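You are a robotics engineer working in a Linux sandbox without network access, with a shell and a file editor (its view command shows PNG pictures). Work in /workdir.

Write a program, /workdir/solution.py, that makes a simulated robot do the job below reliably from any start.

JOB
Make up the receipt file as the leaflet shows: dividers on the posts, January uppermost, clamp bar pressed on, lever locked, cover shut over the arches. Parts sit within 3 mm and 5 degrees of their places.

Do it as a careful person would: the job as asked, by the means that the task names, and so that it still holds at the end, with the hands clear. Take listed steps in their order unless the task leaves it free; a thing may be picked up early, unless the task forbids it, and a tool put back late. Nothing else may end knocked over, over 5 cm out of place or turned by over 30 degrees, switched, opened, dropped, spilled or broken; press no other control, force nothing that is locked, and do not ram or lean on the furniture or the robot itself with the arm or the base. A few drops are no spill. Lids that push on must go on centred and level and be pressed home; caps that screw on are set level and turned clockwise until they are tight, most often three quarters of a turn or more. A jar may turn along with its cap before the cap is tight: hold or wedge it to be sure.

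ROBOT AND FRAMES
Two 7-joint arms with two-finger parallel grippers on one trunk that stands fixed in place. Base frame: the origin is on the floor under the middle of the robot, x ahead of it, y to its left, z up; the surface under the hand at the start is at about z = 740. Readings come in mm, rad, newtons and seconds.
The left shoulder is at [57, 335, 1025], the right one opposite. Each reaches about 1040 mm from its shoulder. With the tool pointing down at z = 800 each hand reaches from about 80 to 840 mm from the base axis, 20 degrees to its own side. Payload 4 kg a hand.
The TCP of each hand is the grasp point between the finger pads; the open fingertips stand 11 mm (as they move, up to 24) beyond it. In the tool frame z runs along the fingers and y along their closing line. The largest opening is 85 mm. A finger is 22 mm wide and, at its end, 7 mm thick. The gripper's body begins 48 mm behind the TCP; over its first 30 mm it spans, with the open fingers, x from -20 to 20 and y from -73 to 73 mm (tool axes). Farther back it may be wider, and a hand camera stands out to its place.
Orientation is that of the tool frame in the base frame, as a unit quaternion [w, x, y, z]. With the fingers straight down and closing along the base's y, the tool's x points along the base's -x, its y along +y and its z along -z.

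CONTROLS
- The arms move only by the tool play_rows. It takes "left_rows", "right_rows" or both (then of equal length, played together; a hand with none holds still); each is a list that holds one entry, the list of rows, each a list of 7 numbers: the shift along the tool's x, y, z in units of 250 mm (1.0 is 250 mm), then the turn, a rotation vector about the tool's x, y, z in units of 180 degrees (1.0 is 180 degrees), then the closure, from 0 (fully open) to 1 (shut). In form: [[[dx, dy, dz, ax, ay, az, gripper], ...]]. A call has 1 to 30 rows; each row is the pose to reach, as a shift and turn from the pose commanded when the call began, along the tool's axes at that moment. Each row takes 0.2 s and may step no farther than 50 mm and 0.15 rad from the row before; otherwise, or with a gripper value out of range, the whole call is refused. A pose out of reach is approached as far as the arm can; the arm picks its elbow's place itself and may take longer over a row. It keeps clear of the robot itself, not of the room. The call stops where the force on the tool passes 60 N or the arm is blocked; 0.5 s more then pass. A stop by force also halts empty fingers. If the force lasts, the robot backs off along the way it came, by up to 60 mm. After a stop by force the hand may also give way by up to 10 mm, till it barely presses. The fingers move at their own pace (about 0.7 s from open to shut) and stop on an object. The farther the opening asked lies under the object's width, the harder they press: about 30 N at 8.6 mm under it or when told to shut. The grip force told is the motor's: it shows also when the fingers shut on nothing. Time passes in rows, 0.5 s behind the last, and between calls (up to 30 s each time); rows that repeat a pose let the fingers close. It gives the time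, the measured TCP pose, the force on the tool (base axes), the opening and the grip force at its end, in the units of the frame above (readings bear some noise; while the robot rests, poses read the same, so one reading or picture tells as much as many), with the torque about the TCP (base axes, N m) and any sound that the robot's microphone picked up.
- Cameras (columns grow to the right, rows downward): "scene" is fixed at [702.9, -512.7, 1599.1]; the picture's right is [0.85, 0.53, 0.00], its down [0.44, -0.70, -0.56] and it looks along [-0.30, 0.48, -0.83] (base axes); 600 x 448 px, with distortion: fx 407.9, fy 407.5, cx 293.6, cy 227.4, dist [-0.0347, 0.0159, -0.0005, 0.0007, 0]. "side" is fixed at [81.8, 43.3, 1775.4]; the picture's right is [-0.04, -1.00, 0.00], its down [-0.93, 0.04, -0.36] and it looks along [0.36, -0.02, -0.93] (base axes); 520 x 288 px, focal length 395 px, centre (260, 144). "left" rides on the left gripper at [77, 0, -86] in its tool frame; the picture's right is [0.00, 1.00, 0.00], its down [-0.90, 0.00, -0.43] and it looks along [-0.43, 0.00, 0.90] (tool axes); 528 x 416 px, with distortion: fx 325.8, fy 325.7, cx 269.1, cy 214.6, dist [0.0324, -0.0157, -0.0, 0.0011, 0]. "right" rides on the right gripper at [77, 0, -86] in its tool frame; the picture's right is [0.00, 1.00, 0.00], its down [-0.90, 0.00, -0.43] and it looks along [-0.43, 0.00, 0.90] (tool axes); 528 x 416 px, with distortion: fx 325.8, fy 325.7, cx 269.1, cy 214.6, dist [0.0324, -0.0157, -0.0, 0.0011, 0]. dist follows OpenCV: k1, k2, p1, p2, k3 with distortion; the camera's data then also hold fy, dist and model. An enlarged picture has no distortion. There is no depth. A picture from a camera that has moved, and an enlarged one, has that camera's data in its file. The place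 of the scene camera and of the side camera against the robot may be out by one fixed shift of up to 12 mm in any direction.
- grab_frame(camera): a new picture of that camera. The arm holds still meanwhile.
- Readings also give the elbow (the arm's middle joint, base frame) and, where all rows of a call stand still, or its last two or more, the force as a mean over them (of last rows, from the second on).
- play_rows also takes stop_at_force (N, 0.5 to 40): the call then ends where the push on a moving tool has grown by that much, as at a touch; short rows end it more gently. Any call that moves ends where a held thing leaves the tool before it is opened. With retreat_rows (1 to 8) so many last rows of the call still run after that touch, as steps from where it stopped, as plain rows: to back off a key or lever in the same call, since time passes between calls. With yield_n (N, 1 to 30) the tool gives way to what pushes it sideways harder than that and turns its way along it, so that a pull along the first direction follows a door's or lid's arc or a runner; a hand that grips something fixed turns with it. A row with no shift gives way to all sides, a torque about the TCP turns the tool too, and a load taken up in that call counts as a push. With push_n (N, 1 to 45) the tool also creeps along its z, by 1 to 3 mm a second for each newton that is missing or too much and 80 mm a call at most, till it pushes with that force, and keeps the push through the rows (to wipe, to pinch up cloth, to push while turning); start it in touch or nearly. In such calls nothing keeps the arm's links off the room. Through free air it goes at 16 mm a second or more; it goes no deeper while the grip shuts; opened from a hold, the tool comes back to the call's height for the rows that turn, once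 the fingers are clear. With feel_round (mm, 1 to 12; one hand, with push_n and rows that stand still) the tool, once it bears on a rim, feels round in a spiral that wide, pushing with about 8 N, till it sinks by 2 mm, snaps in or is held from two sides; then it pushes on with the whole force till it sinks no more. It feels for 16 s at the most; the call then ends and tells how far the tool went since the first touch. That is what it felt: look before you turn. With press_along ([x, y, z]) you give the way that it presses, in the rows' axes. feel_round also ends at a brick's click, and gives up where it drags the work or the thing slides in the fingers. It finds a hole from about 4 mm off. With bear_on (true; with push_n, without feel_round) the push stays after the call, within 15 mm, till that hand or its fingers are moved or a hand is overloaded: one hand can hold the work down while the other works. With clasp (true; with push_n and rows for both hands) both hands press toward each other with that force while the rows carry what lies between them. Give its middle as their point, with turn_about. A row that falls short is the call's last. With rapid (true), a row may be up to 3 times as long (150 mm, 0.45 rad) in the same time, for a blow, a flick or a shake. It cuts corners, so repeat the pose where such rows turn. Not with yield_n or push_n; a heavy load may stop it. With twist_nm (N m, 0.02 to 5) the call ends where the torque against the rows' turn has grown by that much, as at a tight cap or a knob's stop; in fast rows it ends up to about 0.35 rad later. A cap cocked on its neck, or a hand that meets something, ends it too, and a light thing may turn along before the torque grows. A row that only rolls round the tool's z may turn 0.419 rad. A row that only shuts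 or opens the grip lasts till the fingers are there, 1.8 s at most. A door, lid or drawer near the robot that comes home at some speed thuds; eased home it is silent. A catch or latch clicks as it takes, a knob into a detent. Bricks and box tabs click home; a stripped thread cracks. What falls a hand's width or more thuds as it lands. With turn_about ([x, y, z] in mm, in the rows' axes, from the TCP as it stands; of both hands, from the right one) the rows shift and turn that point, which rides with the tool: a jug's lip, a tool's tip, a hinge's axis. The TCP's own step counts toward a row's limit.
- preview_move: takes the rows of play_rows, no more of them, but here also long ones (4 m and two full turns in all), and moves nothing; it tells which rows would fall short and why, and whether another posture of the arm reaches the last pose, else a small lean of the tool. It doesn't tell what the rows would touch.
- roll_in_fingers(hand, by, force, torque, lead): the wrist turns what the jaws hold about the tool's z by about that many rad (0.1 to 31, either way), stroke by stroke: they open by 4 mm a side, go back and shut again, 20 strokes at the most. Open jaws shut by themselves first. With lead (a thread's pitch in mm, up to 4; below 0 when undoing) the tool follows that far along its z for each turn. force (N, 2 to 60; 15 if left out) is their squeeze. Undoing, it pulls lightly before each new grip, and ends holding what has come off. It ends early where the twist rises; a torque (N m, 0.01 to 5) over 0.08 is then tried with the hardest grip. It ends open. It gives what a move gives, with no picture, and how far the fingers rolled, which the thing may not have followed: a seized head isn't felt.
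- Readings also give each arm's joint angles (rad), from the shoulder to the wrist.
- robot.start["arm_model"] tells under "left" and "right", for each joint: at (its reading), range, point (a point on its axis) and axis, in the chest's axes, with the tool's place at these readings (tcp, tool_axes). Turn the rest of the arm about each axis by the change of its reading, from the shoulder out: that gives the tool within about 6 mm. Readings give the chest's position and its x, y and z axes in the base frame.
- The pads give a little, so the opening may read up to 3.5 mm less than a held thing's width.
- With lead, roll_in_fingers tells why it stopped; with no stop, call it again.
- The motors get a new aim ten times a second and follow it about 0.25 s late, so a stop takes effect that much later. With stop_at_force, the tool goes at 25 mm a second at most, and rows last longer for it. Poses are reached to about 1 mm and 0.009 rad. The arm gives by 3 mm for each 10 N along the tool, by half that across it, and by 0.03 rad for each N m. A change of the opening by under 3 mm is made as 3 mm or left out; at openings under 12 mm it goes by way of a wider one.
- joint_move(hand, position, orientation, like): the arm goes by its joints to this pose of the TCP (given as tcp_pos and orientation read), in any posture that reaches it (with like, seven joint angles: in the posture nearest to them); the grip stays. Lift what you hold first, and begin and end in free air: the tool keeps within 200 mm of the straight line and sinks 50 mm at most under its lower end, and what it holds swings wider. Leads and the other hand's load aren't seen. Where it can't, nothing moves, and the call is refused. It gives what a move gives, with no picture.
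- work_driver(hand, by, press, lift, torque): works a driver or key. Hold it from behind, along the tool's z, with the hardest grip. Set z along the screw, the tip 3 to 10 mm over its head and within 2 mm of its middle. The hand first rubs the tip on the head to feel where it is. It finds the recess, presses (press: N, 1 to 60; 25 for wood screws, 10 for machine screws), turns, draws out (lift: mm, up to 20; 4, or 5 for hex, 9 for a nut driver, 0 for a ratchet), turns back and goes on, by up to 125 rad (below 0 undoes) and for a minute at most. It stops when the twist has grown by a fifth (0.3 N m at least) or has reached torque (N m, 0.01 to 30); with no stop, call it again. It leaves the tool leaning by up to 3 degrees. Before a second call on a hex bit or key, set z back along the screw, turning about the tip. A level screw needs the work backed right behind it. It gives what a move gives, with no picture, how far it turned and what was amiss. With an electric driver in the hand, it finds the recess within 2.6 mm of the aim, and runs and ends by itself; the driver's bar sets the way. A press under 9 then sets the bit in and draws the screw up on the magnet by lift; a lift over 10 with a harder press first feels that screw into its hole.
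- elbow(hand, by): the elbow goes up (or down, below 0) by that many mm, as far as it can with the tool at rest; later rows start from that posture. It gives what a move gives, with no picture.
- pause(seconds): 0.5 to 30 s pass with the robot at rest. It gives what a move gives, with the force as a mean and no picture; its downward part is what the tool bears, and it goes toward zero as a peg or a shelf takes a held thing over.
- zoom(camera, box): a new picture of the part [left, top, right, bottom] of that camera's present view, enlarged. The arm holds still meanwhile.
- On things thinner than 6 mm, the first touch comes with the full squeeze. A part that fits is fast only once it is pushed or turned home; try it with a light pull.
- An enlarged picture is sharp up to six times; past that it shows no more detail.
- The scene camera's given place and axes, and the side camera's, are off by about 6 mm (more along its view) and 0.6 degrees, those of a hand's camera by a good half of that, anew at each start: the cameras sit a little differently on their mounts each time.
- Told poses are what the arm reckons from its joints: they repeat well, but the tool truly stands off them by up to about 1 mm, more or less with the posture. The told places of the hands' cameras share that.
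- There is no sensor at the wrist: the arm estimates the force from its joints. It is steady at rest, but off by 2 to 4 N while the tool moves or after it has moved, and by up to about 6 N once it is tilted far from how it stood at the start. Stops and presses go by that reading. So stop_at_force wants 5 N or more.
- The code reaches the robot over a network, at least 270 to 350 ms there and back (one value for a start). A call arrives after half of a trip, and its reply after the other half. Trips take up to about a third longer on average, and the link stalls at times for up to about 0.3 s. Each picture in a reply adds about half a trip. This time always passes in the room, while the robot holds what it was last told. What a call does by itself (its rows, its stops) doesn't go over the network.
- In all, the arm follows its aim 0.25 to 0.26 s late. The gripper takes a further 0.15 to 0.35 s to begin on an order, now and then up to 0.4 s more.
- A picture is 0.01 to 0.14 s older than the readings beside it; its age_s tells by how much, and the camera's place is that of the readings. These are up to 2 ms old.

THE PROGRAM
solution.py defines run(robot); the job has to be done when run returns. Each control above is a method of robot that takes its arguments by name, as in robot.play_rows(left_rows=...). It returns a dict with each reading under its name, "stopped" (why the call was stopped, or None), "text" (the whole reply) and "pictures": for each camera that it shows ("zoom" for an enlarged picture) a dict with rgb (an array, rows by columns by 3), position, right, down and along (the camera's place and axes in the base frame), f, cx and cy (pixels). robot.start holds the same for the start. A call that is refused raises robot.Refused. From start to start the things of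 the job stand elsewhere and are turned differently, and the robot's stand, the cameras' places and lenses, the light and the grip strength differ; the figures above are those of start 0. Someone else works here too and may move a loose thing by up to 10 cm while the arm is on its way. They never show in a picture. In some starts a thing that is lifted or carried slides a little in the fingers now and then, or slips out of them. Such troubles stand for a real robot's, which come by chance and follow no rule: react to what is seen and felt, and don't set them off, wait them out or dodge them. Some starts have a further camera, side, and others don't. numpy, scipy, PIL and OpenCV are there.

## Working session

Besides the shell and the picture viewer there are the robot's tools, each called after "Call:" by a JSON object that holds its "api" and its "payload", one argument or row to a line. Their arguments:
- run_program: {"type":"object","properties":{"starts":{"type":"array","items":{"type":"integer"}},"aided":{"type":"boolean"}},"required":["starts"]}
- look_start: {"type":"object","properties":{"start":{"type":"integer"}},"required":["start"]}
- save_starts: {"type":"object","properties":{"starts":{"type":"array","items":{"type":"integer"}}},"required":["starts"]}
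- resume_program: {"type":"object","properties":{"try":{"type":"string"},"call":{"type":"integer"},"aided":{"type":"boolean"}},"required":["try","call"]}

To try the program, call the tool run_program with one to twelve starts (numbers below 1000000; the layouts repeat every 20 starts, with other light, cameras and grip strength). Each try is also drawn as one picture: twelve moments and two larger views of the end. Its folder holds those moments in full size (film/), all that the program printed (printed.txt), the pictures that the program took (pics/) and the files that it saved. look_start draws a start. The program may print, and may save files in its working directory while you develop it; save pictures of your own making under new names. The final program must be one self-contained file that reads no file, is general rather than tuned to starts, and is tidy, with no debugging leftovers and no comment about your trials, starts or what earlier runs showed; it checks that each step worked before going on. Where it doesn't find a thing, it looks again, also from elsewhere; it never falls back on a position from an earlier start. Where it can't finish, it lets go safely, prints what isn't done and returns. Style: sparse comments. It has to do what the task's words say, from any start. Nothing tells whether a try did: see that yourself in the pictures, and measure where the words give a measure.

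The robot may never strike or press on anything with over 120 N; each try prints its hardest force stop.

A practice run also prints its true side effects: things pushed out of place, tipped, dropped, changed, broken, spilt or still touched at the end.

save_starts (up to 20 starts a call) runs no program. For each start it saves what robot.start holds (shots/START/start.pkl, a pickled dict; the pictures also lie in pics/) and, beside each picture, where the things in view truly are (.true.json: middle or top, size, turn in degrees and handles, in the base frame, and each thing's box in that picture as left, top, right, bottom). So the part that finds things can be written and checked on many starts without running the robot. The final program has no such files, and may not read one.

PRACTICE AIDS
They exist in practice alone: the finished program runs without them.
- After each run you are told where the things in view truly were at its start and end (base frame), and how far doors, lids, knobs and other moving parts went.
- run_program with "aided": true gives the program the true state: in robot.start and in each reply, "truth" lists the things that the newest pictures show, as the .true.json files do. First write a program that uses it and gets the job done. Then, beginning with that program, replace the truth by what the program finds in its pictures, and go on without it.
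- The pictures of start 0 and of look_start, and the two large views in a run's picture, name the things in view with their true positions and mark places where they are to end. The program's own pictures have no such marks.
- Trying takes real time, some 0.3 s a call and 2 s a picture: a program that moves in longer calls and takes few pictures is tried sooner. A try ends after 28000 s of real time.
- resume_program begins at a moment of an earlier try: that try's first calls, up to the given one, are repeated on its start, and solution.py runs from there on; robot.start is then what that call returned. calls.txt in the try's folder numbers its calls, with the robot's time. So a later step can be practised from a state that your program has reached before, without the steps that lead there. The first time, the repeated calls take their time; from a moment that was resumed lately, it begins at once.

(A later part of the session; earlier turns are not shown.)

Call:
{"api": "run_program", "payload": {
  "starts": [41,42,43,45,47,48,49,50,55,57]
}}

```text
start 41: the program ran to its end; ended at 403 s after 206 calls; force stops 0; side effects: none; picture: runs/030_start41/film.png
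truly, at the start (base frame, mm): purple divider middle [535.0, 180.0, 822.0], turned -90.0 degrees; blue divider middle [601.0, 90.0, 822.0], turned -90.0 degrees; green divider middle [557.0, 150.0, 822.0], turned -90.0 degrees; pink divider middle [623.0, 60.0, 822.0], turned -90.0 degrees; orange divider middle [513.0, 210.0, 822.0], turned -90.0 degrees; yellow divider middle [579.0, 120.0, 822.0], turned -90.0 degrees; clamp bar middle [583.0, -220.0, 756.0], turned -36.0 degrees; receipt file lever middle [383.0, -56.0, 812.0], turned to 68.0 degrees (shut 0.0, open 68.0); receipt file middle [382.0, -157.0, 774.0], turned -90.0 degrees; receipt file arches middle [382.0, -27.0, 787.0], turned to 24.0 degrees (shut 0.0, open 25.0); filing board middle [465.0, 20.0, 758.0], turned -90.0 degrees; receipt file front board middle [382.0, 198.0, 749.0], turned to -0.0 degrees (shut 101.0, open 0.0); receipt file leaflet middle [771.0, -261.0, 873.0], turned -92.0 degrees; receipt file spine middle [386.0, 20.0, 749.0], turned to 0.0 degrees (shut 90.0, open 0.0); receipt file upper eyelet spring middle [384.0, 95.0, 750.0], slid to 0.0 (shut 0.0, open 2.0); receipt file lower eyelet spring middle [380.0, 95.0, 750.0], slid to -0.0 (shut 0.0, open 2.0)
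truly, at the end (base frame, mm): purple divider middle [382.0, -173.0, 752.0], turned -90.0 degrees; blue divider middle [381.0, -170.0, 753.0], turned -90.0 degrees; green divider middle [381.0, -170.0, 754.0], turned -90.0 degrees; pink divider middle [382.0, -171.0, 755.0], turned -90.0 degrees; orange divider middle [381.0, -171.0, 756.0], turned -90.0 degrees; yellow divider middle [381.0, -171.0, 757.0], turned -90.0 degrees; clamp bar middle [382.0, -71.0, 768.0], turned -90.0 degrees; receipt file arches middle [382.0, -40.0, 785.0], turned to -0.0 degrees (shut 0.0, open 25.0); receipt file spine middle [386.0, -17.0, 784.0], turned to 93.3 degrees (shut 90.0, open 0.0); receipt file lever middle [351.0, -56.0, 766.0], turned to -0.0 degrees (shut 0.0, open 68.0); receipt file front board middle [382.0, -158.0, 787.0], turned to 99.9 degrees (shut 101.0, open 0.0); receipt file middle [382.0, -157.0, 774.0], turned -90.0 degrees; filing board middle [465.0, 20.0, 758.0], turned -90.0 degrees; receipt file leaflet middle [771.0, -261.0, 873.0], turned -92.0 degrees
truly, parts that move: receipt file lever turns from 0 (shut) to 68 (open) degrees: 68 at the start, -0 to 68 on the way, -0 at the end; receipt file arches turns from 0 (shut) to 25 (open) degrees: 24 at the start, -0 to 24 on the way, -0 at the end; receipt file front board turns from 101 (shut) to 0 (open) degrees: -0 at the start, -0 to 99.9 on the way, 99.9 at the end; receipt file spine turns from 90 (shut) to 0 (open) degrees: 0 at the start, 0 to 93.3 on the way, 93.3 at the end; receipt file upper eyelet spring slides from 0 (shut) to 2 (open) mm: 0 at the start, 0 to 0.1 on the way, 0.1 at the end; receipt file lower eyelet spring slides from 0 (shut) to 2 (open) mm: -0 at the start, -0 to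 -0 on the way, -0 at the end
The file is made up and shut.

start 42: the program ran to its end; ended at 413 s after 213 calls; force stops 0; side effects: none; picture: runs/030_start42/film.png
truly, at the start (base frame, mm): purple divider middle [485.0, 130.0, 822.0], turned -90.0 degrees; blue divider middle [551.0, 40.0, 822.0], turned -90.0 degrees; green divider middle [507.0, 100.0, 822.0], turned -90.0 degrees; pink divider middle [573.0, 10.0, 822.0], turned -90.0 degrees; orange divider middle [463.0, 160.0, 822.0], turned -90.0 degrees; yellow divider middle [529.0, 70.0, 822.0], turned -90.0 degrees; clamp bar middle [544.0, -187.0, 756.0], turned -62.0 degrees; receipt file lever middle [333.0, -106.0, 812.0], turned to 68.0 degrees (shut 0.0, open 68.0); receipt file arches middle [332.0, -77.0, 787.0], turned to 24.0 degrees (shut 0.0, open 25.0); receipt file leaflet middle [736.0, -285.0, 873.0], turned -90.0 degrees; receipt file middle [332.0, -207.0, 774.0], turned -90.0 degrees; filing board middle [415.0, -30.0, 758.0], turned -90.0 degrees; receipt file spine middle [336.0, -30.0, 749.0], turned to 0.0 degrees (shut 90.0, open 0.0); receipt file front board middle [332.0, 148.0, 749.0], turned to -0.0 degrees (shut 101.0, open 0.0); receipt file lower eyelet spring middle [330.0, 44.0, 750.0], slid to -0.0 (shut 0.0, open 2.0)
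truly, at the end (base frame, mm): purple divider middle [333.0, -222.0, 752.0], turned -90.0 degrees; blue divider middle [333.0, -222.0, 753.0], turned -90.0 degrees; green divider middle [333.0, -221.0, 754.0], turned -90.0 degrees; pink divider middle [332.0, -221.0, 755.0], turned -90.0 degrees; orange divider middle [333.0, -222.0, 756.0], turned -90.0 degrees; yellow divider middle [332.0, -221.0, 757.0], turned -90.0 degrees; clamp bar middle [333.0, -122.0, 768.0], turned -90.0 degrees; receipt file arches middle [332.0, -91.0, 785.0], turned to -0.0 degrees (shut 0.0, open 25.0); receipt file spine middle [336.0, -67.0, 785.0], turned to 91.2 degrees (shut 90.0, open 0.0); receipt file lever middle [302.0, -107.0, 766.0], turned to -0.0 degrees (shut 0.0, open 68.0); receipt file front board middle [333.0, -207.0, 787.0], turned to 101.8 degrees (shut 101.0, open 0.0); receipt file middle [333.0, -208.0, 774.0], turned -90.0 degrees; filing board middle [415.0, -30.0, 758.0], turned -90.0 degrees
truly, parts that move: receipt file lever turns from 0 (shut) to 68 (open) degrees: 68 at the start, -0 to 68 on the way, -0 at the end; receipt file arches turns from 0 (shut) to 25 (open) degrees: 24 at the start, -0 to 24 on the way, -0 at the end; receipt file spine turns from 90 (shut) to 0 (open) degrees: 0 at the start, 0 to 91.2 on the way, 91.2 at the end; receipt file front board turns from 101 (shut) to 0 (open) degrees: -0 at the start, -0 to 101.8 on the way, 101.8 at the end; receipt file lower eyelet spring slides from 0 (shut) to 2 (open) mm: -0 at the start, -0 to 0.1 on the way, 0 at the end; receipt file upper eyelet spring slides from 0 (shut) to 2 (open) mm: 0 at the start, 0 to 0 on the way, 0 at the end
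The file is made up and shut.

start 43: the program ran to its end; ended at 341 s after 179 calls; force stops 0; side effects: none; picture: runs/030_start43/film.png
truly, at the start (base frame, mm): purple divider middle [535.0, 180.0, 822.0], turned -90.0 degrees; blue divider middle [601.0, 90.0, 822.0], turned -90.0 degrees; green divider middle [557.0, 150.0, 822.0], turned -90.0 degrees; pink divider middle [623.0, 60.0, 822.0], turned -90.0 degrees; orange divider middle [513.0, 210.0, 822.0], turned -90.0 degrees; yellow divider middle [579.0, 120.0, 822.0], turned -90.0 degrees; clamp bar middle [559.0, -193.0, 765.0], turned 143.0 degrees; receipt file lever middle [383.0, -56.0, 812.0], turned to 68.0 degrees (shut 0.0, open 68.0); receipt file arches middle [382.0, -27.0, 787.0], turned to 24.0 degrees (shut 0.0, open 25.0); receipt file middle [382.0, -157.0, 774.0], turned -90.0 degrees; receipt file front board middle [382.0, 198.0, 749.0], turned to -0.0 degrees (shut 101.0, open 0.0); receipt file spine middle [386.0, 20.0, 749.0], turned to 0.0 degrees (shut 90.0, open 0.0); filing board middle [465.0, 20.0, 758.0], turned -90.0 degrees; receipt file upper eyelet spring middle [384.0, 95.0, 750.0], slid to 0.0 (shut 0.0, open 2.0); receipt file lower eyelet spring middle [380.0, 95.0, 750.0], slid to -0.0 (shut 0.0, open 2.0); receipt file leaflet middle [779.0, -244.0, 873.0], turned -92.0 degrees
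truly, at the end (base frame, mm): purple divider middle [380.0, -170.0, 752.0], turned -90.0 degrees; blue divider middle [382.0, -170.0, 753.0], turned -90.0 degrees; green divider middle [381.0, -170.0, 754.0], turned -90.0 degrees; pink divider middle [381.0, -170.0, 755.0], turned -90.0 degrees; orange divider middle [381.0, -170.0, 756.0], turned -90.0 degrees; yellow divider middle [381.0, -170.0, 757.0], turned -90.0 degrees; clamp bar middle [384.0, -108.0, 766.0], turned 90.0 degrees; receipt file lever middle [383.0, -56.0, 812.0], turned to 68.0 degrees (shut 0.0, open 68.0); receipt file arches middle [382.0, -27.0, 787.0], turned to 24.0 degrees (shut 0.0, open 25.0); receipt file middle [382.0, -157.0, 774.0], turned -90.0 degrees; receipt file spine middle [385.0, 20.0, 749.0], turned to 0.0 degrees (shut 90.0, open 0.0); filing board middle [465.0, 20.0, 758.0], turned -90.0 degrees; receipt file front board middle [382.0, 198.0, 749.0], turned to -0.0 degrees (shut 101.0, open 0.0); receipt file leaflet middle [779.0, -244.0, 873.0], turned -92.0 degrees
truly, parts that move: receipt file lever turns from 0 (shut) to 68 (open) degrees: 68 at the start, 68 to 68 on the way, 68 at the end; receipt file arches turns from 0 (shut) to 25 (open) degrees: 24 at the start, 24 to 24 on the way, 24 at the end; receipt file front board turns from 101 (shut) to 0 (open) degrees: -0 at the start, -0 to -0 on the way, -0 at the end; receipt file spine turns from 90 (shut) to 0 (open) degrees: 0 at the start, 0 to 0 on the way, 0 at the end; receipt file upper eyelet spring slides from 0 (shut) to 2 (open) mm: 0 at the start, 0 to 0 on the way, 0 at the end; receipt file lower eyelet spring slides from 0 (shut) to 2 (open) mm: -0 at the start, -0 to -0 on the way,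 -0 at the end
Could not press the clamp bar on: its holes did not find the posts. Not done: press the clamp bar on; lock the lever; shut the cover

start 45: the program ran to its end; ended at 408 s after 211 calls; force stops 0; side effects: none; picture: runs/030_start45/film.png
truly, at the start (base frame, mm): purple divider middle [535.0, 80.0, 822.0], turned -90.0 degrees; blue divider middle [601.0, -10.0, 822.0], turned -90.0 degrees; green divider middle [557.0, 50.0, 822.0], turned -90.0 degrees; pink divider middle [623.0, -40.0, 822.0], turned -90.0 degrees; orange divider middle [513.0, 110.0, 822.0], turned -90.0 degrees; yellow divider middle [579.0, 20.0, 822.0], turned -90.0 degrees; clamp bar middle [585.0, -273.0, 766.0], turned 177.0 degrees; receipt file lever middle [383.0, -156.0, 812.0], turned to 68.0 degrees (shut 0.0, open 68.0); receipt file arches middle [382.0, -127.0, 787.0], turned to 24.0 degrees (shut 0.0, open 25.0); receipt file middle [382.0, -257.0, 774.0], turned -90.0 degrees; receipt file front board middle [382.0, 98.0, 749.0], turned to -0.0 degrees (shut 101.0, open 0.0); filing board middle [465.0, -80.0, 758.0], turned -90.0 degrees; receipt file spine middle [386.0, -80.0, 749.0], turned to 0.0 degrees (shut 90.0, open 0.0); receipt file leaflet middle [780.0, -343.0, 873.0], turned -91.0 degrees
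truly, at the end (base frame, mm): purple divider middle [381.0, -270.0, 752.0], turned -90.0 degrees; blue divider middle [381.0, -270.0, 753.0], turned -90.0 degrees; green divider middle [381.0, -270.0, 754.0], turned -90.0 degrees; pink divider middle [382.0, -270.0, 755.0], turned -90.0 degrees; orange divider middle [381.0, -271.0, 756.0], turned -91.0 degrees; yellow divider middle [380.0, -270.0, 757.0], turned -91.0 degrees; clamp bar middle [382.0, -171.0, 768.0], turned 90.0 degrees; receipt file arches middle [382.0, -140.0, 785.0], turned to -0.0 degrees (shut 0.0, open 25.0); receipt file spine middle [386.0, -117.0, 784.0], turned to 93.3 degrees (shut 90.0, open 0.0); receipt file lever middle [352.0, -156.0, 766.0], turned to -0.0 degrees (shut 0.0, open 68.0); receipt file front board middle [382.0, -259.0, 787.0], turned to 99.8 degrees (shut 101.0, open 0.0); receipt file middle [382.0, -257.0, 774.0], turned -90.0 degrees; filing board middle [465.0, -80.0, 758.0], turned -90.0 degrees
truly, parts that move: receipt file lever turns from 0 (shut) to 68 (open) degrees: 68 at the start, -0 to 68 on the way, -0 at the end; receipt file arches turns from 0 (shut) to 25 (open) degrees: 24 at the start, -0 to 24 on the way, -0 at the end; receipt file front board turns from 101 (shut) to 0 (open) degrees: -0 at the start, -0 to 99.8 on the way, 99.8 at the end; receipt file spine turns from 90 (shut) to 0 (open) degrees: 0 at the start, 0 to 93.3 on the way, 93.3 at the end; receipt file lower eyelet spring slides from 0 (shut) to 2 (open) mm: -0 at the start, -0 to -0 on the way, -0 at the end; receipt file upper eyelet spring slides from 0 (shut) to 2 (open) mm: 0 at the start, 0 to 0 on the way, 0 at the end
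The file is made up and shut.

start 47: the program ran to its end; ended at 357 s after 201 calls; force stops 0; side effects: none; picture: runs/030_start47/film.png
truly, at the start (base frame, mm): purple divider middle [585.0, 180.0, 822.0], turned -90.0 degrees; blue divider middle [651.0, 90.0, 822.0], turned -90.0 degrees; green divider middle [607.0, 150.0, 822.0], turned -90.0 degrees; pink divider middle [673.0, 60.0, 822.0], turned -90.0 degrees; orange divider middle [563.0, 210.0, 822.0], turned -90.0 degrees; yellow divider middle [629.0, 120.0, 822.0], turned -90.0 degrees; clamp bar middle [635.0, -100.0, 756.0], turned 76.0 degrees; receipt file lever middle [433.0, -56.0, 812.0], turned to 68.0 degrees (shut 0.0, open 68.0); receipt file arches middle [432.0, -27.0, 787.0], turned to 24.0 degrees (shut 0.0, open 25.0); receipt file front board middle [432.0, 198.0, 749.0], turned to -0.0 degrees (shut 101.0, open 0.0); receipt file middle [432.0, -157.0, 774.0], turned -90.0 degrees; receipt file spine middle [436.0, 20.0, 749.0], turned to 0.0 degrees (shut 90.0, open 0.0); receipt file upper eyelet spring middle [434.0, 95.0, 750.0], slid to 0.0 (shut 0.0, open 2.0); receipt file lower eyelet spring middle [430.0, 95.0, 750.0], slid to -0.0 (shut 0.0, open 2.0); filing board middle [515.0, 20.0, 758.0], turned -90.0 degrees
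truly, at the end (base frame, mm): purple divider middle [430.0, -171.0, 752.0], turned -90.0 degrees; blue divider middle [431.0, -170.0, 753.0], turned -90.0 degrees; green divider middle [432.0, -170.0, 754.0], turned -90.0 degrees; pink divider middle [431.0, -170.0, 755.0], turned -90.0 degrees; orange divider middle [431.0, -170.0, 756.0], turned -90.0 degrees; yellow divider middle [430.0, -170.0, 757.0], turned -90.0 degrees; clamp bar middle [432.0, -108.0, 766.0], turned -90.0 degrees; receipt file lever middle [433.0, -55.0, 812.0], turned to 68.0 degrees (shut 0.0, open 68.0); receipt file arches middle [432.0, -27.0, 787.0], turned to 24.0 degrees (shut 0.0, open 25.0); receipt file middle [432.0, -157.0, 774.0], turned -90.0 degrees; receipt file spine middle [435.0, 20.0, 749.0], turned to 0.0 degrees (shut 90.0, open 0.0); filing board middle [515.0, 20.0, 758.0], turned -90.0 degrees; receipt file front board middle [432.0, 198.0, 749.0], turned to -0.0 degrees (shut 101.0, open 0.0); receipt file leaflet middle [828.0, -257.0, 873.0], turned -88.0 degrees
truly, parts that move: receipt file lever turns from 0 (shut) to 68 (open) degrees: 68 at the start, 68 to 68 on the way, 68 at the end; receipt file arches turns from 0 (shut) to 25 (open) degrees: 24 at the start, 24 to 24 on the way, 24 at the end; receipt file front board turns from 101 (shut) to 0 (open) degrees: -0 at the start, -0 to -0 on the way, -0 at the end; receipt file spine turns from 90 (shut) to 0 (open) degrees: 0 at the start, 0 to 0 on the way, 0 at the end; receipt file upper eyelet spring slides from 0 (shut) to 2 (open) mm: 0 at the start, 0 to 0 on the way, 0 at the end; receipt file lower eyelet spring slides from 0 (shut) to 2 (open) mm: -0 at the start, -0 to -0 on the way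, -0 at the end
Could not press the clamp bar on: its holes did not find the posts. Not done: press the clamp bar on; lock the lever; shut the cover

start 48: the program ran to its end; ended at 306 s after 166 calls; force stops 1, the hardest at 76 N; side effects: none; picture: runs/030_start48/film.png
truly, at the start (base frame, mm): purple divider middle [485.0, 130.0, 822.0], turned -90.0 degrees; blue divider middle [551.0, 40.0, 822.0], turned -90.0 degrees; green divider middle [507.0, 100.0, 822.0], turned -90.0 degrees; pink divider middle [573.0, 10.0, 822.0], turned -90.0 degrees; orange divider middle [463.0, 160.0, 822.0], turned -90.0 degrees; yellow divider middle [529.0, 70.0, 822.0], turned -90.0 degrees; clamp bar middle [545.0, -175.0, 764.0], turned 163.0 degrees; receipt file lever middle [333.0, -106.0, 812.0], turned to 68.0 degrees (shut 0.0, open 68.0); receipt file leaflet middle [730.0, -281.0, 873.0], turned -88.0 degrees; receipt file arches middle [332.0, -77.0, 787.0], turned to 24.0 degrees (shut 0.0, open 25.0); receipt file front board middle [332.0, 148.0, 749.0], turned to -0.0 degrees (shut 101.0, open 0.0); filing board middle [415.0, -30.0, 758.0], turned -90.0 degrees; receipt file middle [332.0, -207.0, 774.0], turned -90.0 degrees; receipt file spine middle [336.0, -30.0, 749.0], turned to 0.0 degrees (shut 90.0, open 0.0)
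truly, at the end (base frame, mm): purple divider middle [331.0, -222.0, 752.0], turned -90.0 degrees; blue divider middle [329.0, -220.0, 753.0], turned -90.0 degrees; green divider middle [330.0, -220.0, 754.0], turned -90.0 degrees; pink divider middle [329.0, -220.0, 755.0], turned -90.0 degrees; orange divider middle [329.0, -220.0, 756.0], turned -90.0 degrees; yellow divider middle [329.0, -220.0, 757.0], turned -90.0 degrees; clamp bar middle [557.0, -177.0, 758.0], turned -2.0 degrees; receipt file lever middle [331.0, -105.0, 812.0], turned to 68.0 degrees (shut 0.0, open 68.0); receipt file arches middle [330.0, -76.0, 787.0], turned to 24.0 degrees (shut 0.0, open 25.0); receipt file spine middle [334.0, -29.0, 749.0], turned to 0.0 degrees (shut 90.0, open 0.0); receipt file middle [331.0, -206.0, 774.0], turned -90.0 degrees; filing board middle [415.0, -30.0, 758.0], turned -90.0 degrees; receipt file lower eyelet spring middle [328.0, 46.0, 750.0], slid to -0.0 (shut 0.0, open 2.0); receipt file upper eyelet spring middle [332.0, 46.0, 750.0], slid to 0.0 (shut 0.0, open 2.0); receipt file front board middle [330.0, 149.0, 749.0], turned to -0.0 degrees (shut 101.0, open 0.0)
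truly, parts that move: receipt file lever turns from 0 (shut) to 68 (open) degrees: 68 at the start, 57.9 to 68 on the way, 68 at the end; receipt file arches turns from 0 (shut) to 25 (open) degrees: 24 at the start, 20 to 24 on the way, 24 at the end; receipt file front board turns from 101 (shut) to 0 (open) degrees: -0 at the start, -0 to -0 on the way, -0 at the end; receipt file spine turns from 90 (shut) to 0 (open) degrees: 0 at the start, 0 to 0 on the way, 0 at the end; receipt file lower eyelet spring slides from 0 (shut) to 2 (open) mm: -0 at the start, -0 to -0 on the way, -0 at the end; receipt file upper eyelet spring slides from 0 (shut) to 2 (open) mm: 0 at the start, 0 to 0 on the way, 0 at the end
Could not press the clamp bar on: the right arm did not get through (stopped in row 5 (right hand): the force on the tool passed its limit at 76 N (the readings are from after the stop); the commanded pose is now the measured one). Not done: press the clamp bar on; lock the lever; shut the cover

start 49: the program ran to its end; ended at 415 s after 201 calls; force stops 0; side effects: none; picture: runs/030_start49/film.png
truly, at the start (base frame, mm): purple divider middle [535.0, 180.0, 822.0], turned -90.0 degrees; blue divider middle [601.0, 90.0, 822.0], turned -90.0 degrees; green divider middle [557.0, 150.0, 822.0], turned -90.0 degrees; pink divider middle [623.0, 60.0, 822.0], turned -90.0 degrees; orange divider middle [513.0, 210.0, 822.0], turned -90.0 degrees; yellow divider middle [579.0, 120.0, 822.0], turned -90.0 degrees; clamp bar middle [603.0, -228.0, 756.0], turned -107.0 degrees; receipt file lever middle [383.0, -56.0, 812.0], turned to 68.0 degrees (shut 0.0, open 68.0); receipt file arches middle [382.0, -27.0, 787.0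], turned to 24.0 degrees (shut 0.0, open 25.0); receipt file middle [382.0, -157.0, 774.0], turned -90.0 degrees; receipt file spine middle [386.0, 20.0, 749.0], turned to 0.0 degrees (shut 90.0, open 0.0); receipt file front board middle [382.0, 198.0, 749.0], turned to -0.0 degrees (shut 101.0, open 0.0); filing board middle [465.0, 20.0, 758.0], turned -90.0 degrees; receipt file upper eyelet spring middle [384.0, 95.0, 750.0], slid to 0.0 (shut 0.0, open 2.0); receipt file lower eyelet spring middle [380.0, 95.0, 750.0], slid to -0.0 (shut 0.0, open 2.0); receipt file leaflet middle [777.0, -215.0, 873.0], turned -90.0 degrees
truly, at the end (base frame, mm): purple divider middle [381.0, -171.0, 752.0], turned -90.0 degrees; blue divider middle [381.0, -171.0, 753.0], turned -90.0 degrees; green divider middle [382.0, -171.0, 754.0], turned -90.0 degrees; pink divider middle [382.0, -171.0, 755.0], turned -90.0 degrees; orange divider middle [382.0, -171.0, 756.0], turned -90.0 degrees; yellow divider middle [380.0, -172.0, 757.0], turned -91.0 degrees; clamp bar middle [383.0, -72.0, 768.0], turned 90.0 degrees; receipt file arches middle [382.0, -41.0, 785.0], turned to -0.0 degrees (shut 0.0, open 25.0); receipt file spine middle [386.0, -17.0, 785.0], turned to 91.5 degrees (shut 90.0, open 0.0); receipt file lever middle [352.0, -56.0, 766.0], turned to -0.0 degrees (shut 0.0, open 68.0); receipt file front board middle [383.0, -157.0, 788.0], turned to 101.5 degrees (shut 101.0, open 0.0); receipt file middle [383.0, -157.0, 774.0], turned -90.0 degrees; filing board middle [465.0, 20.0, 758.0], turned -90.0 degrees
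truly, parts that move: receipt file lever turns from 0 (shut) to 68 (open) degrees: 68 at the start, -0 to 68 on the way, -0 at the end; receipt file arches turns from 0 (shut) to 25 (open) degrees: 24 at the start, -0 to 24 on the way, -0 at the end; receipt file spine turns from 90 (shut) to 0 (open) degrees: 0 at the start, 0 to 91.5 on the way, 91.5 at the end; receipt file front board turns from 101 (shut) to 0 (open) degrees: -0 at the start, -0 to 101.5 on the way, 101.5 at the end; receipt file upper eyelet spring slides from 0 (shut) to 2 (open) mm: 0 at the start, 0 to 0 on the way, 0 at the end; receipt file lower eyelet spring slides from 0 (shut) to 2 (open) mm: -0 at the start, -0 to -0 on the way, -0 at the end
The file is made up and shut.

start 50: the program ran to its end; ended at 437 s after 213 calls; force stops 0; side effects: none; picture: runs/030_start50/film.png
truly, at the start (base frame, mm): purple divider middle [485.0, 80.0, 822.0], turned -90.0 degrees; blue divider middle [551.0, -10.0, 822.0], turned -90.0 degrees; green divider middle [507.0, 50.0, 822.0], turned -90.0 degrees; pink divider middle [573.0, -40.0, 822.0], turned -90.0 degrees; orange divider middle [463.0, 110.0, 822.0], turned -90.0 degrees; yellow divider middle [529.0, 20.0, 822.0], turned -90.0 degrees; clamp bar middle [554.0, -246.0, 762.0], turned -123.0 degrees; receipt file lever middle [333.0, -156.0, 812.0], turned to 68.0 degrees (shut 0.0, open 68.0); receipt file arches middle [332.0, -127.0, 787.0], turned to 24.0 degrees (shut 0.0, open 25.0); receipt file leaflet middle [728.0, -308.0, 873.0], turned -89.0 degrees; receipt file middle [332.0, -257.0, 774.0], turned -90.0 degrees; filing board middle [415.0, -80.0, 758.0], turned -90.0 degrees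; receipt file spine middle [336.0, -80.0, 749.0], turned to 0.0 degrees (shut 90.0, open 0.0); receipt file front board middle [332.0, 98.0, 749.0], turned to -0.0 degrees (shut 101.0, open 0.0)
truly, at the end (base frame, mm): purple divider middle [333.0, -273.0, 752.0], turned -90.0 degrees; blue divider middle [333.0, -273.0, 753.0], turned -90.0 degrees; green divider middle [331.0, -271.0, 754.0], turned -90.0 degrees; pink divider middle [331.0, -271.0, 755.0], turned -90.0 degrees; orange divider middle [331.0, -271.0, 756.0], turned -90.0 degrees; yellow divider middle [332.0, -271.0, 757.0], turned -90.0 degrees; clamp bar middle [332.0, -172.0, 768.0], turned 90.0 degrees; receipt file arches middle [331.0, -141.0, 785.0], turned to 0.0 degrees (shut 0.0, open 25.0); receipt file spine middle [335.0, -118.0, 784.0], turned to 93.4 degrees (shut 90.0, open 0.0); receipt file lever middle [301.0, -157.0, 766.0], turned to -0.0 degrees (shut 0.0, open 68.0); receipt file front board middle [332.0, -260.0, 787.0], turned to 99.8 degrees (shut 101.0, open 0.0); receipt file middle [332.0, -258.0, 774.0], turned -90.0 degrees; filing board middle [415.0, -80.0, 758.0], turned -90.0 degrees
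truly, parts that move: receipt file lever turns from 0 (shut) to 68 (open) degrees: 68 at the start, -0 to 68 on the way, -0 at the end; receipt file arches turns from 0 (shut) to 25 (open) degrees: 24 at the start, -0 to 24 on the way, 0 at the end; receipt file spine turns from 90 (shut) to 0 (open) degrees: 0 at the start, 0 to 93.4 on the way, 93.4 at the end; receipt file front board turns from 101 (shut) to 0 (open) degrees: -0 at the start, -0 to 99.8 on the way, 99.8 at the end; receipt file lower eyelet spring slides from 0 (shut) to 2 (open) mm: -0 at the start, -0 to 0.1 on the way, 0.1 at the end
The file is made up and shut.

start 55: the program ran to its end; ended at 434 s after 207 calls; force stops 0; side effects: none; picture: runs/030_start55/film.png
truly, at the start (base frame, mm): purple divider middle [535.0, 130.0, 822.0], turned -90.0 degrees; blue divider middle [601.0, 40.0, 822.0], turned -90.0 degrees; green divider middle [557.0, 100.0, 822.0], turned -90.0 degrees; pink divider middle [623.0, 10.0, 822.0], turned -90.0 degrees; orange divider middle [513.0, 160.0, 822.0], turned -90.0 degrees; yellow divider middle [579.0, 70.0, 822.0], turned -90.0 degrees; clamp bar middle [474.0, 58.0, 759.0], turned -14.0 degrees; receipt file lever middle [383.0, -106.0, 812.0], turned to 68.0 degrees (shut 0.0, open 68.0); receipt file arches middle [382.0, -77.0, 787.0], turned to 24.0 degrees (shut 0.0, open 25.0); receipt file middle [382.0, -207.0, 774.0], turned -90.0 degrees; receipt file front board middle [382.0, 148.0, 749.0], turned to -0.0 degrees (shut 101.0, open 0.0); filing board middle [465.0, -30.0, 758.0], turned -90.0 degrees; receipt file leaflet middle [774.0, -280.0, 873.0], turned -91.0 degrees; receipt file spine middle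 [386.0, -30.0, 749.0], turned to 0.0 degrees (shut 90.0, open 0.0)
truly, at the end (base frame, mm): purple divider middle [383.0, -222.0, 752.0], turned -90.0 degrees; blue divider middle [383.0, -222.0, 753.0], turned -90.0 degrees; green divider middle [382.0, -221.0, 754.0], turned -90.0 degrees; pink divider middle [382.0, -221.0, 755.0], turned -90.0 degrees; orange divider middle [382.0, -220.0, 756.0], turned -90.0 degrees; yellow divider middle [381.0, -220.0, 757.0], turned -90.0 degrees; clamp bar middle [382.0, -121.0, 768.0], turned -90.0 degrees; receipt file arches middle [382.0, -90.0, 785.0], turned to -0.0 degrees (shut 0.0, open 25.0); receipt file spine middle [386.0, -67.0, 784.0], turned to 92.9 degrees (shut 90.0, open 0.0); receipt file lever middle [352.0, -106.0, 766.0], turned to -0.0 degrees (shut 0.0, open 68.0); receipt file front board middle [382.0, -208.0, 787.0], turned to 100.2 degrees (shut 101.0, open 0.0); receipt file middle [382.0, -207.0, 774.0], turned -90.0 degrees; filing board middle [465.0, -30.0, 758.0], turned -90.0 degrees
truly, parts that move: receipt file lever turns from 0 (shut) to 68 (open) degrees: 68 at the start, -0 to 68 on the way, -0 at the end; receipt file arches turns from 0 (shut) to 25 (open) degrees: 24 at the start, -0 to 24 on the way, -0 at the end; receipt file front board turns from 101 (shut) to 0 (open) degrees: -0 at the start, -0 to 100.2 on the way, 100.2 at the end; receipt file spine turns from 90 (shut) to 0 (open) degrees: 0 at the start, 0 to 92.9 on the way, 92.9 at the end; receipt file lower eyelet spring slides from 0 (shut) to 2 (open) mm: -0 at the start, -0 to 0.1 on the way, 0 at the end; receipt file upper eyelet spring slides from 0 (shut) to 2 (open) mm: 0 at the start, 0 to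 0.1 on the way, -0 at the end
The file is made up and shut.

start 57: the program ran to its end; ended at 421 s after 215 calls; force stops 0; side effects: none; picture: runs/030_start57/film.png
truly, at the start (base frame, mm): purple divider middle [585.0, 130.0, 822.0], turned -90.0 degrees; blue divider middle [651.0, 40.0, 822.0], turned -90.0 degrees; green divider middle [607.0, 100.0, 822.0], turned -90.0 degrees; pink divider middle [673.0, 10.0, 822.0], turned -90.0 degrees; orange divider middle [563.0, 160.0, 822.0], turned -90.0 degrees; yellow divider middle [629.0, 70.0, 822.0], turned -90.0 degrees; clamp bar middle [648.0, -213.0, 756.0], turned -82.0 degrees; receipt file lever middle [433.0, -106.0, 812.0], turned to 68.0 degrees (shut 0.0, open 68.0); receipt file middle [432.0, -207.0, 774.0], turned -90.0 degrees; receipt file arches middle [432.0, -77.0, 787.0], turned to 24.0 degrees (shut 0.0, open 25.0); receipt file front board middle [432.0, 148.0, 749.0], turned to -0.0 degrees (shut 101.0, open 0.0); receipt file spine middle [436.0, -30.0, 749.0], turned to 0.0 degrees (shut 90.0, open 0.0); filing board middle [515.0, -30.0, 758.0], turned -90.0 degrees; receipt file upper eyelet spring middle [434.0, 45.0, 750.0], slid to 0.0 (shut 0.0, open 2.0); receipt file leaflet middle [825.0, -270.0, 873.0], turned -90.0 degrees
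truly, at the end (base frame, mm): purple divider middle [432.0, -221.0, 752.0], turned -91.0 degrees; blue divider middle [431.0, -221.0, 753.0], turned -91.0 degrees; green divider middle [433.0, -221.0, 754.0], turned -90.0 degrees; pink divider middle [432.0, -221.0, 755.0], turned -90.0 degrees; orange divider middle [432.0, -221.0, 756.0], turned -90.0 degrees; yellow divider middle [432.0, -221.0, 757.0], turned -90.0 degrees; clamp bar middle [433.0, -122.0, 768.0], turned -90.0 degrees; receipt file arches middle [433.0, -91.0, 785.0], turned to -0.0 degrees (shut 0.0, open 25.0); receipt file spine middle [436.0, -66.0, 785.0], turned to 90.9 degrees (shut 90.0, open 0.0); receipt file lever middle [402.0, -106.0, 766.0], turned to -0.0 degrees (shut 0.0, open 68.0); receipt file front board middle [433.0, -206.0, 788.0], turned to 102.2 degrees (shut 101.0, open 0.0); receipt file middle [433.0, -207.0, 774.0], turned -90.0 degrees; filing board middle [515.0, -30.0, 758.0], turned -90.0 degrees
truly, parts that move: receipt file lever turns from 0 (shut) to 68 (open) degrees: 68 at the start, -0 to 68 on the way, -0 at the end; receipt file arches turns from 0 (shut) to 25 (open) degrees: 24 at the start, -0 to 24 on the way, -0 at the end; receipt file front board turns from 101 (shut) to 0 (open) degrees: -0 at the start, -0 to 102.2 on the way, 102.2 at the end; receipt file spine turns from 90 (shut) to 0 (open) degrees: 0 at the start, 0 to 90.9 on the way, 90.9 at the end; receipt file upper eyelet spring slides from 0 (shut) to 2 (open) mm: 0 at the start, 0 to 0 on the way, 0 at the end; receipt file lower eyelet spring slides from 0 (shut) to 2 (open) mm: -0 at the start, -0 to -0 on the way, -0 at the end
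The file is made up and shut.
```

```bash
cd /workdir; ls; wc -l src/*.py; cat build.sh; cat lg.sh; cat dv.py
```

```text
an1.py
an2.py
an3.py
build.sh
cal1.py
cal2.py
cal3.py
d1.py
d10.py
d11.py
d2.py
d3.py
d4.py
d5.py
d6.py
d7.py
d8.py
d9.py
dev.py
dv.py
e1.py
e2.py
e3.py
e4.py
e5.py
kin.py
lg.sh
lib.py
mk.sh
mont.py
off.py
ortho.py
pics
r1.py
runs
shots
solution.py
src
start0
swiv.py
t1.py
t2.py
t3.py
t4.py
t5.py
t6.py
t7.py
t8.py
t9.py
tmp
  334 src/a_base.py
  320 src/b_see.py
  445 src/c_job.py
 1099 total
#!/bin/bash
cat src/*.py ${1:+dev.py} "$@" > solution.py
#!/bin/bash
# lg.sh run 'start pattern' nlines width
awk "/$2/{p=1} p" runs/$1/log.txt | grep -v TRUTH | sed 's/stopped in row \([0-9]*\) ([a-z]* hand): the force on the tool changed.*/touch r\1/; s/, /,/g; s/\.0\b//g; s/rv\[0,0,/rv[/g' | cut -c1-${4:-170} | head -${3:-40}

import sys, re
LOG = open('log.txt', 'w', buffering=1)
J = [None]; NP = [0]
def log(*a): print(*a, file=LOG)
def caller():
    f = sys._getframe(2)
    while f and not isinstance(f.f_locals.get('self'), Job) or (f and f.f_code.co_name in ('carry', 'align', 'w')): f = f.f_back
    return f'{f.f_code.co_name}:{f.f_lineno}' if f else '?'
def rel(P):
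    F = J[0].file if J[0] and J[0].file else Pose()
    Q = F.inv() @ P
    return f"{Q.p.round(1).tolist()} rv{np.degrees(rotvec(Q.R)).round(1).tolist()}"
def extra(h): return ' '.join(l[:160] for l in h.reply['text'].split('\n') if re.search('heard|reach|short|left the|slid|slip', l) and not l.startswith('stopped'))
_play = Hand.play
def play(h, poses, **o):
    r = _play(h, poses, **o)
    F = J[0].file if J[0] and J[0].file else Pose()
    log(h.reply['clock'], h.side[0], caller(), (F.inv() @ poses[-1].p).round(1).tolist(), 'd', (h.pose.p - poses[-1].p).round(1).tolist(), 'F', h.force.round(1).tolist(), 'w', h.width,
        'STOP' if r else '', (h.reply['stopped'] or '')[:110], extra(h))
    return r
Hand.play = play
_View = View.__init__
def vinit(v, picture, hand):
    _View(v, picture, hand); NP[0] += 1; v.n = NP[0]
    os.makedirs('v', exist_ok=True)
    d = {k: x for k, x in v.__dict__.items() if k != 'rgb'}; d['hand'] = (hand.side, hand.mount_error, hand.white); d['told'] = (v.told.p, v.told.R)
    F = J[0].file if J[0] and J[0].file else Pose(); d['file'] = (F.p, F.R)
    Image.fromarray(v.rgb.astype(np.uint8)).save(f'v/{v.n}.png', compress_level=1); pickle.dump(d, open(f'v/{v.n}.pk', 'wb'))
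View.__init__ = vinit
def watch(name):
    f = globals()[name]
    def w(*a, **k):
        r = f(*a, **k)
        vs = [x.n for x in (a[0] if isinstance(a[0], list) else a[:1]) if isinstance(x, View)]
        given = [rel(x) for x in a[1:] if isinstance(x, Pose)] if name in ('fit_sheet', 'spot_sheet', 'fit_plate', 'fit_bar') else []
        out = [f'{rel(x)[:22]} {x.score:.2f}' for x in r] if isinstance(r, list) else (fmt(r) if name in ('calibrate', 'spot_file') else rel(r)) if isinstance(r, Pose) else r
        log('  ', name, 'v', vs, *[x for x in a if isinstance(x, str)], *given, '->', out, getattr(w, 'score', ''), getattr(w, 'm', ''))
        return r
    globals()[name] = w
for _n in ('spot_file', 'calibrate', 'follow_file', 'spot_sheet', 'fit_sheet', 'find_divider', 'fit_plate', 'spot_bar', 'fit_bar', 'cover_is_shut'): watch(_n)
def facts(job, tag):
    if 'truth' not in job.robot.start: return
    T = {}
    for c in ('scene', 'left'):
        T.update({t['name']: t for t in job.robot.grab_frame(camera=c).get('truth', [])})
    log('TRUTH', tag, '; '.join(f"{n.replace('receipt file', 'rf').replace(' divider', '')} " + (str(t['now']) if 'now' in t else f"{t['centre']} {t.get('yaw')} {t.get('tilt')}") for n, t in T.items() if 'leaflet' not in n and 'table' not in n))
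_init = Job.__init__
def jinit(job, robot): _init(job, robot); J[0] = job
Job.__init__ = jinit
def after(name):
    f = getattr(Job, name)
    def w(job, *a):
        try: return f(job, *a)
        except Exception as e: log('EXC', name, repr(e)); raise
        finally:
            log('DONE', name, *a[:1])
            pickle.dump({k: (getattr(job, k).p, getattr(job, k).R) for k in ('file', 'rack') if getattr(job, k)} | {h.side: (h.mount_error, h.white) for h in (job.left, job.right)}, open('state.pk', 'wb'))
            facts(job, name)
    setattr(Job, name, w)
for _n in ('survey', 'file_divider', 'mount_bar', 'lock_lever', 'shut_cover'): after(_n)
def resume(robot, run, layout):
    st = pickle.load(open(f'/workdir/shots/{layout % 20}/start.pkl', 'rb'))
    for k in st:
        if k not in robot.start: robot.start[k] = st[k]
    r = robot.pause(seconds=0.5)
    job = Job(robot); s = pickle.load(open(f'/workdir/runs/{run}/state.pk', 'rb'))
    job.file, job.rack = Pose(*s['file']), Pose(*s['rack'])
    for h in (job.left, job.right):
        h.read(r); h.aim = h.pose; h.opening = 0 if r[h.side + '_grip_force'] > 5 else min(85, h.width); h.mount_error, h.white = s[h.side]
    return job
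```

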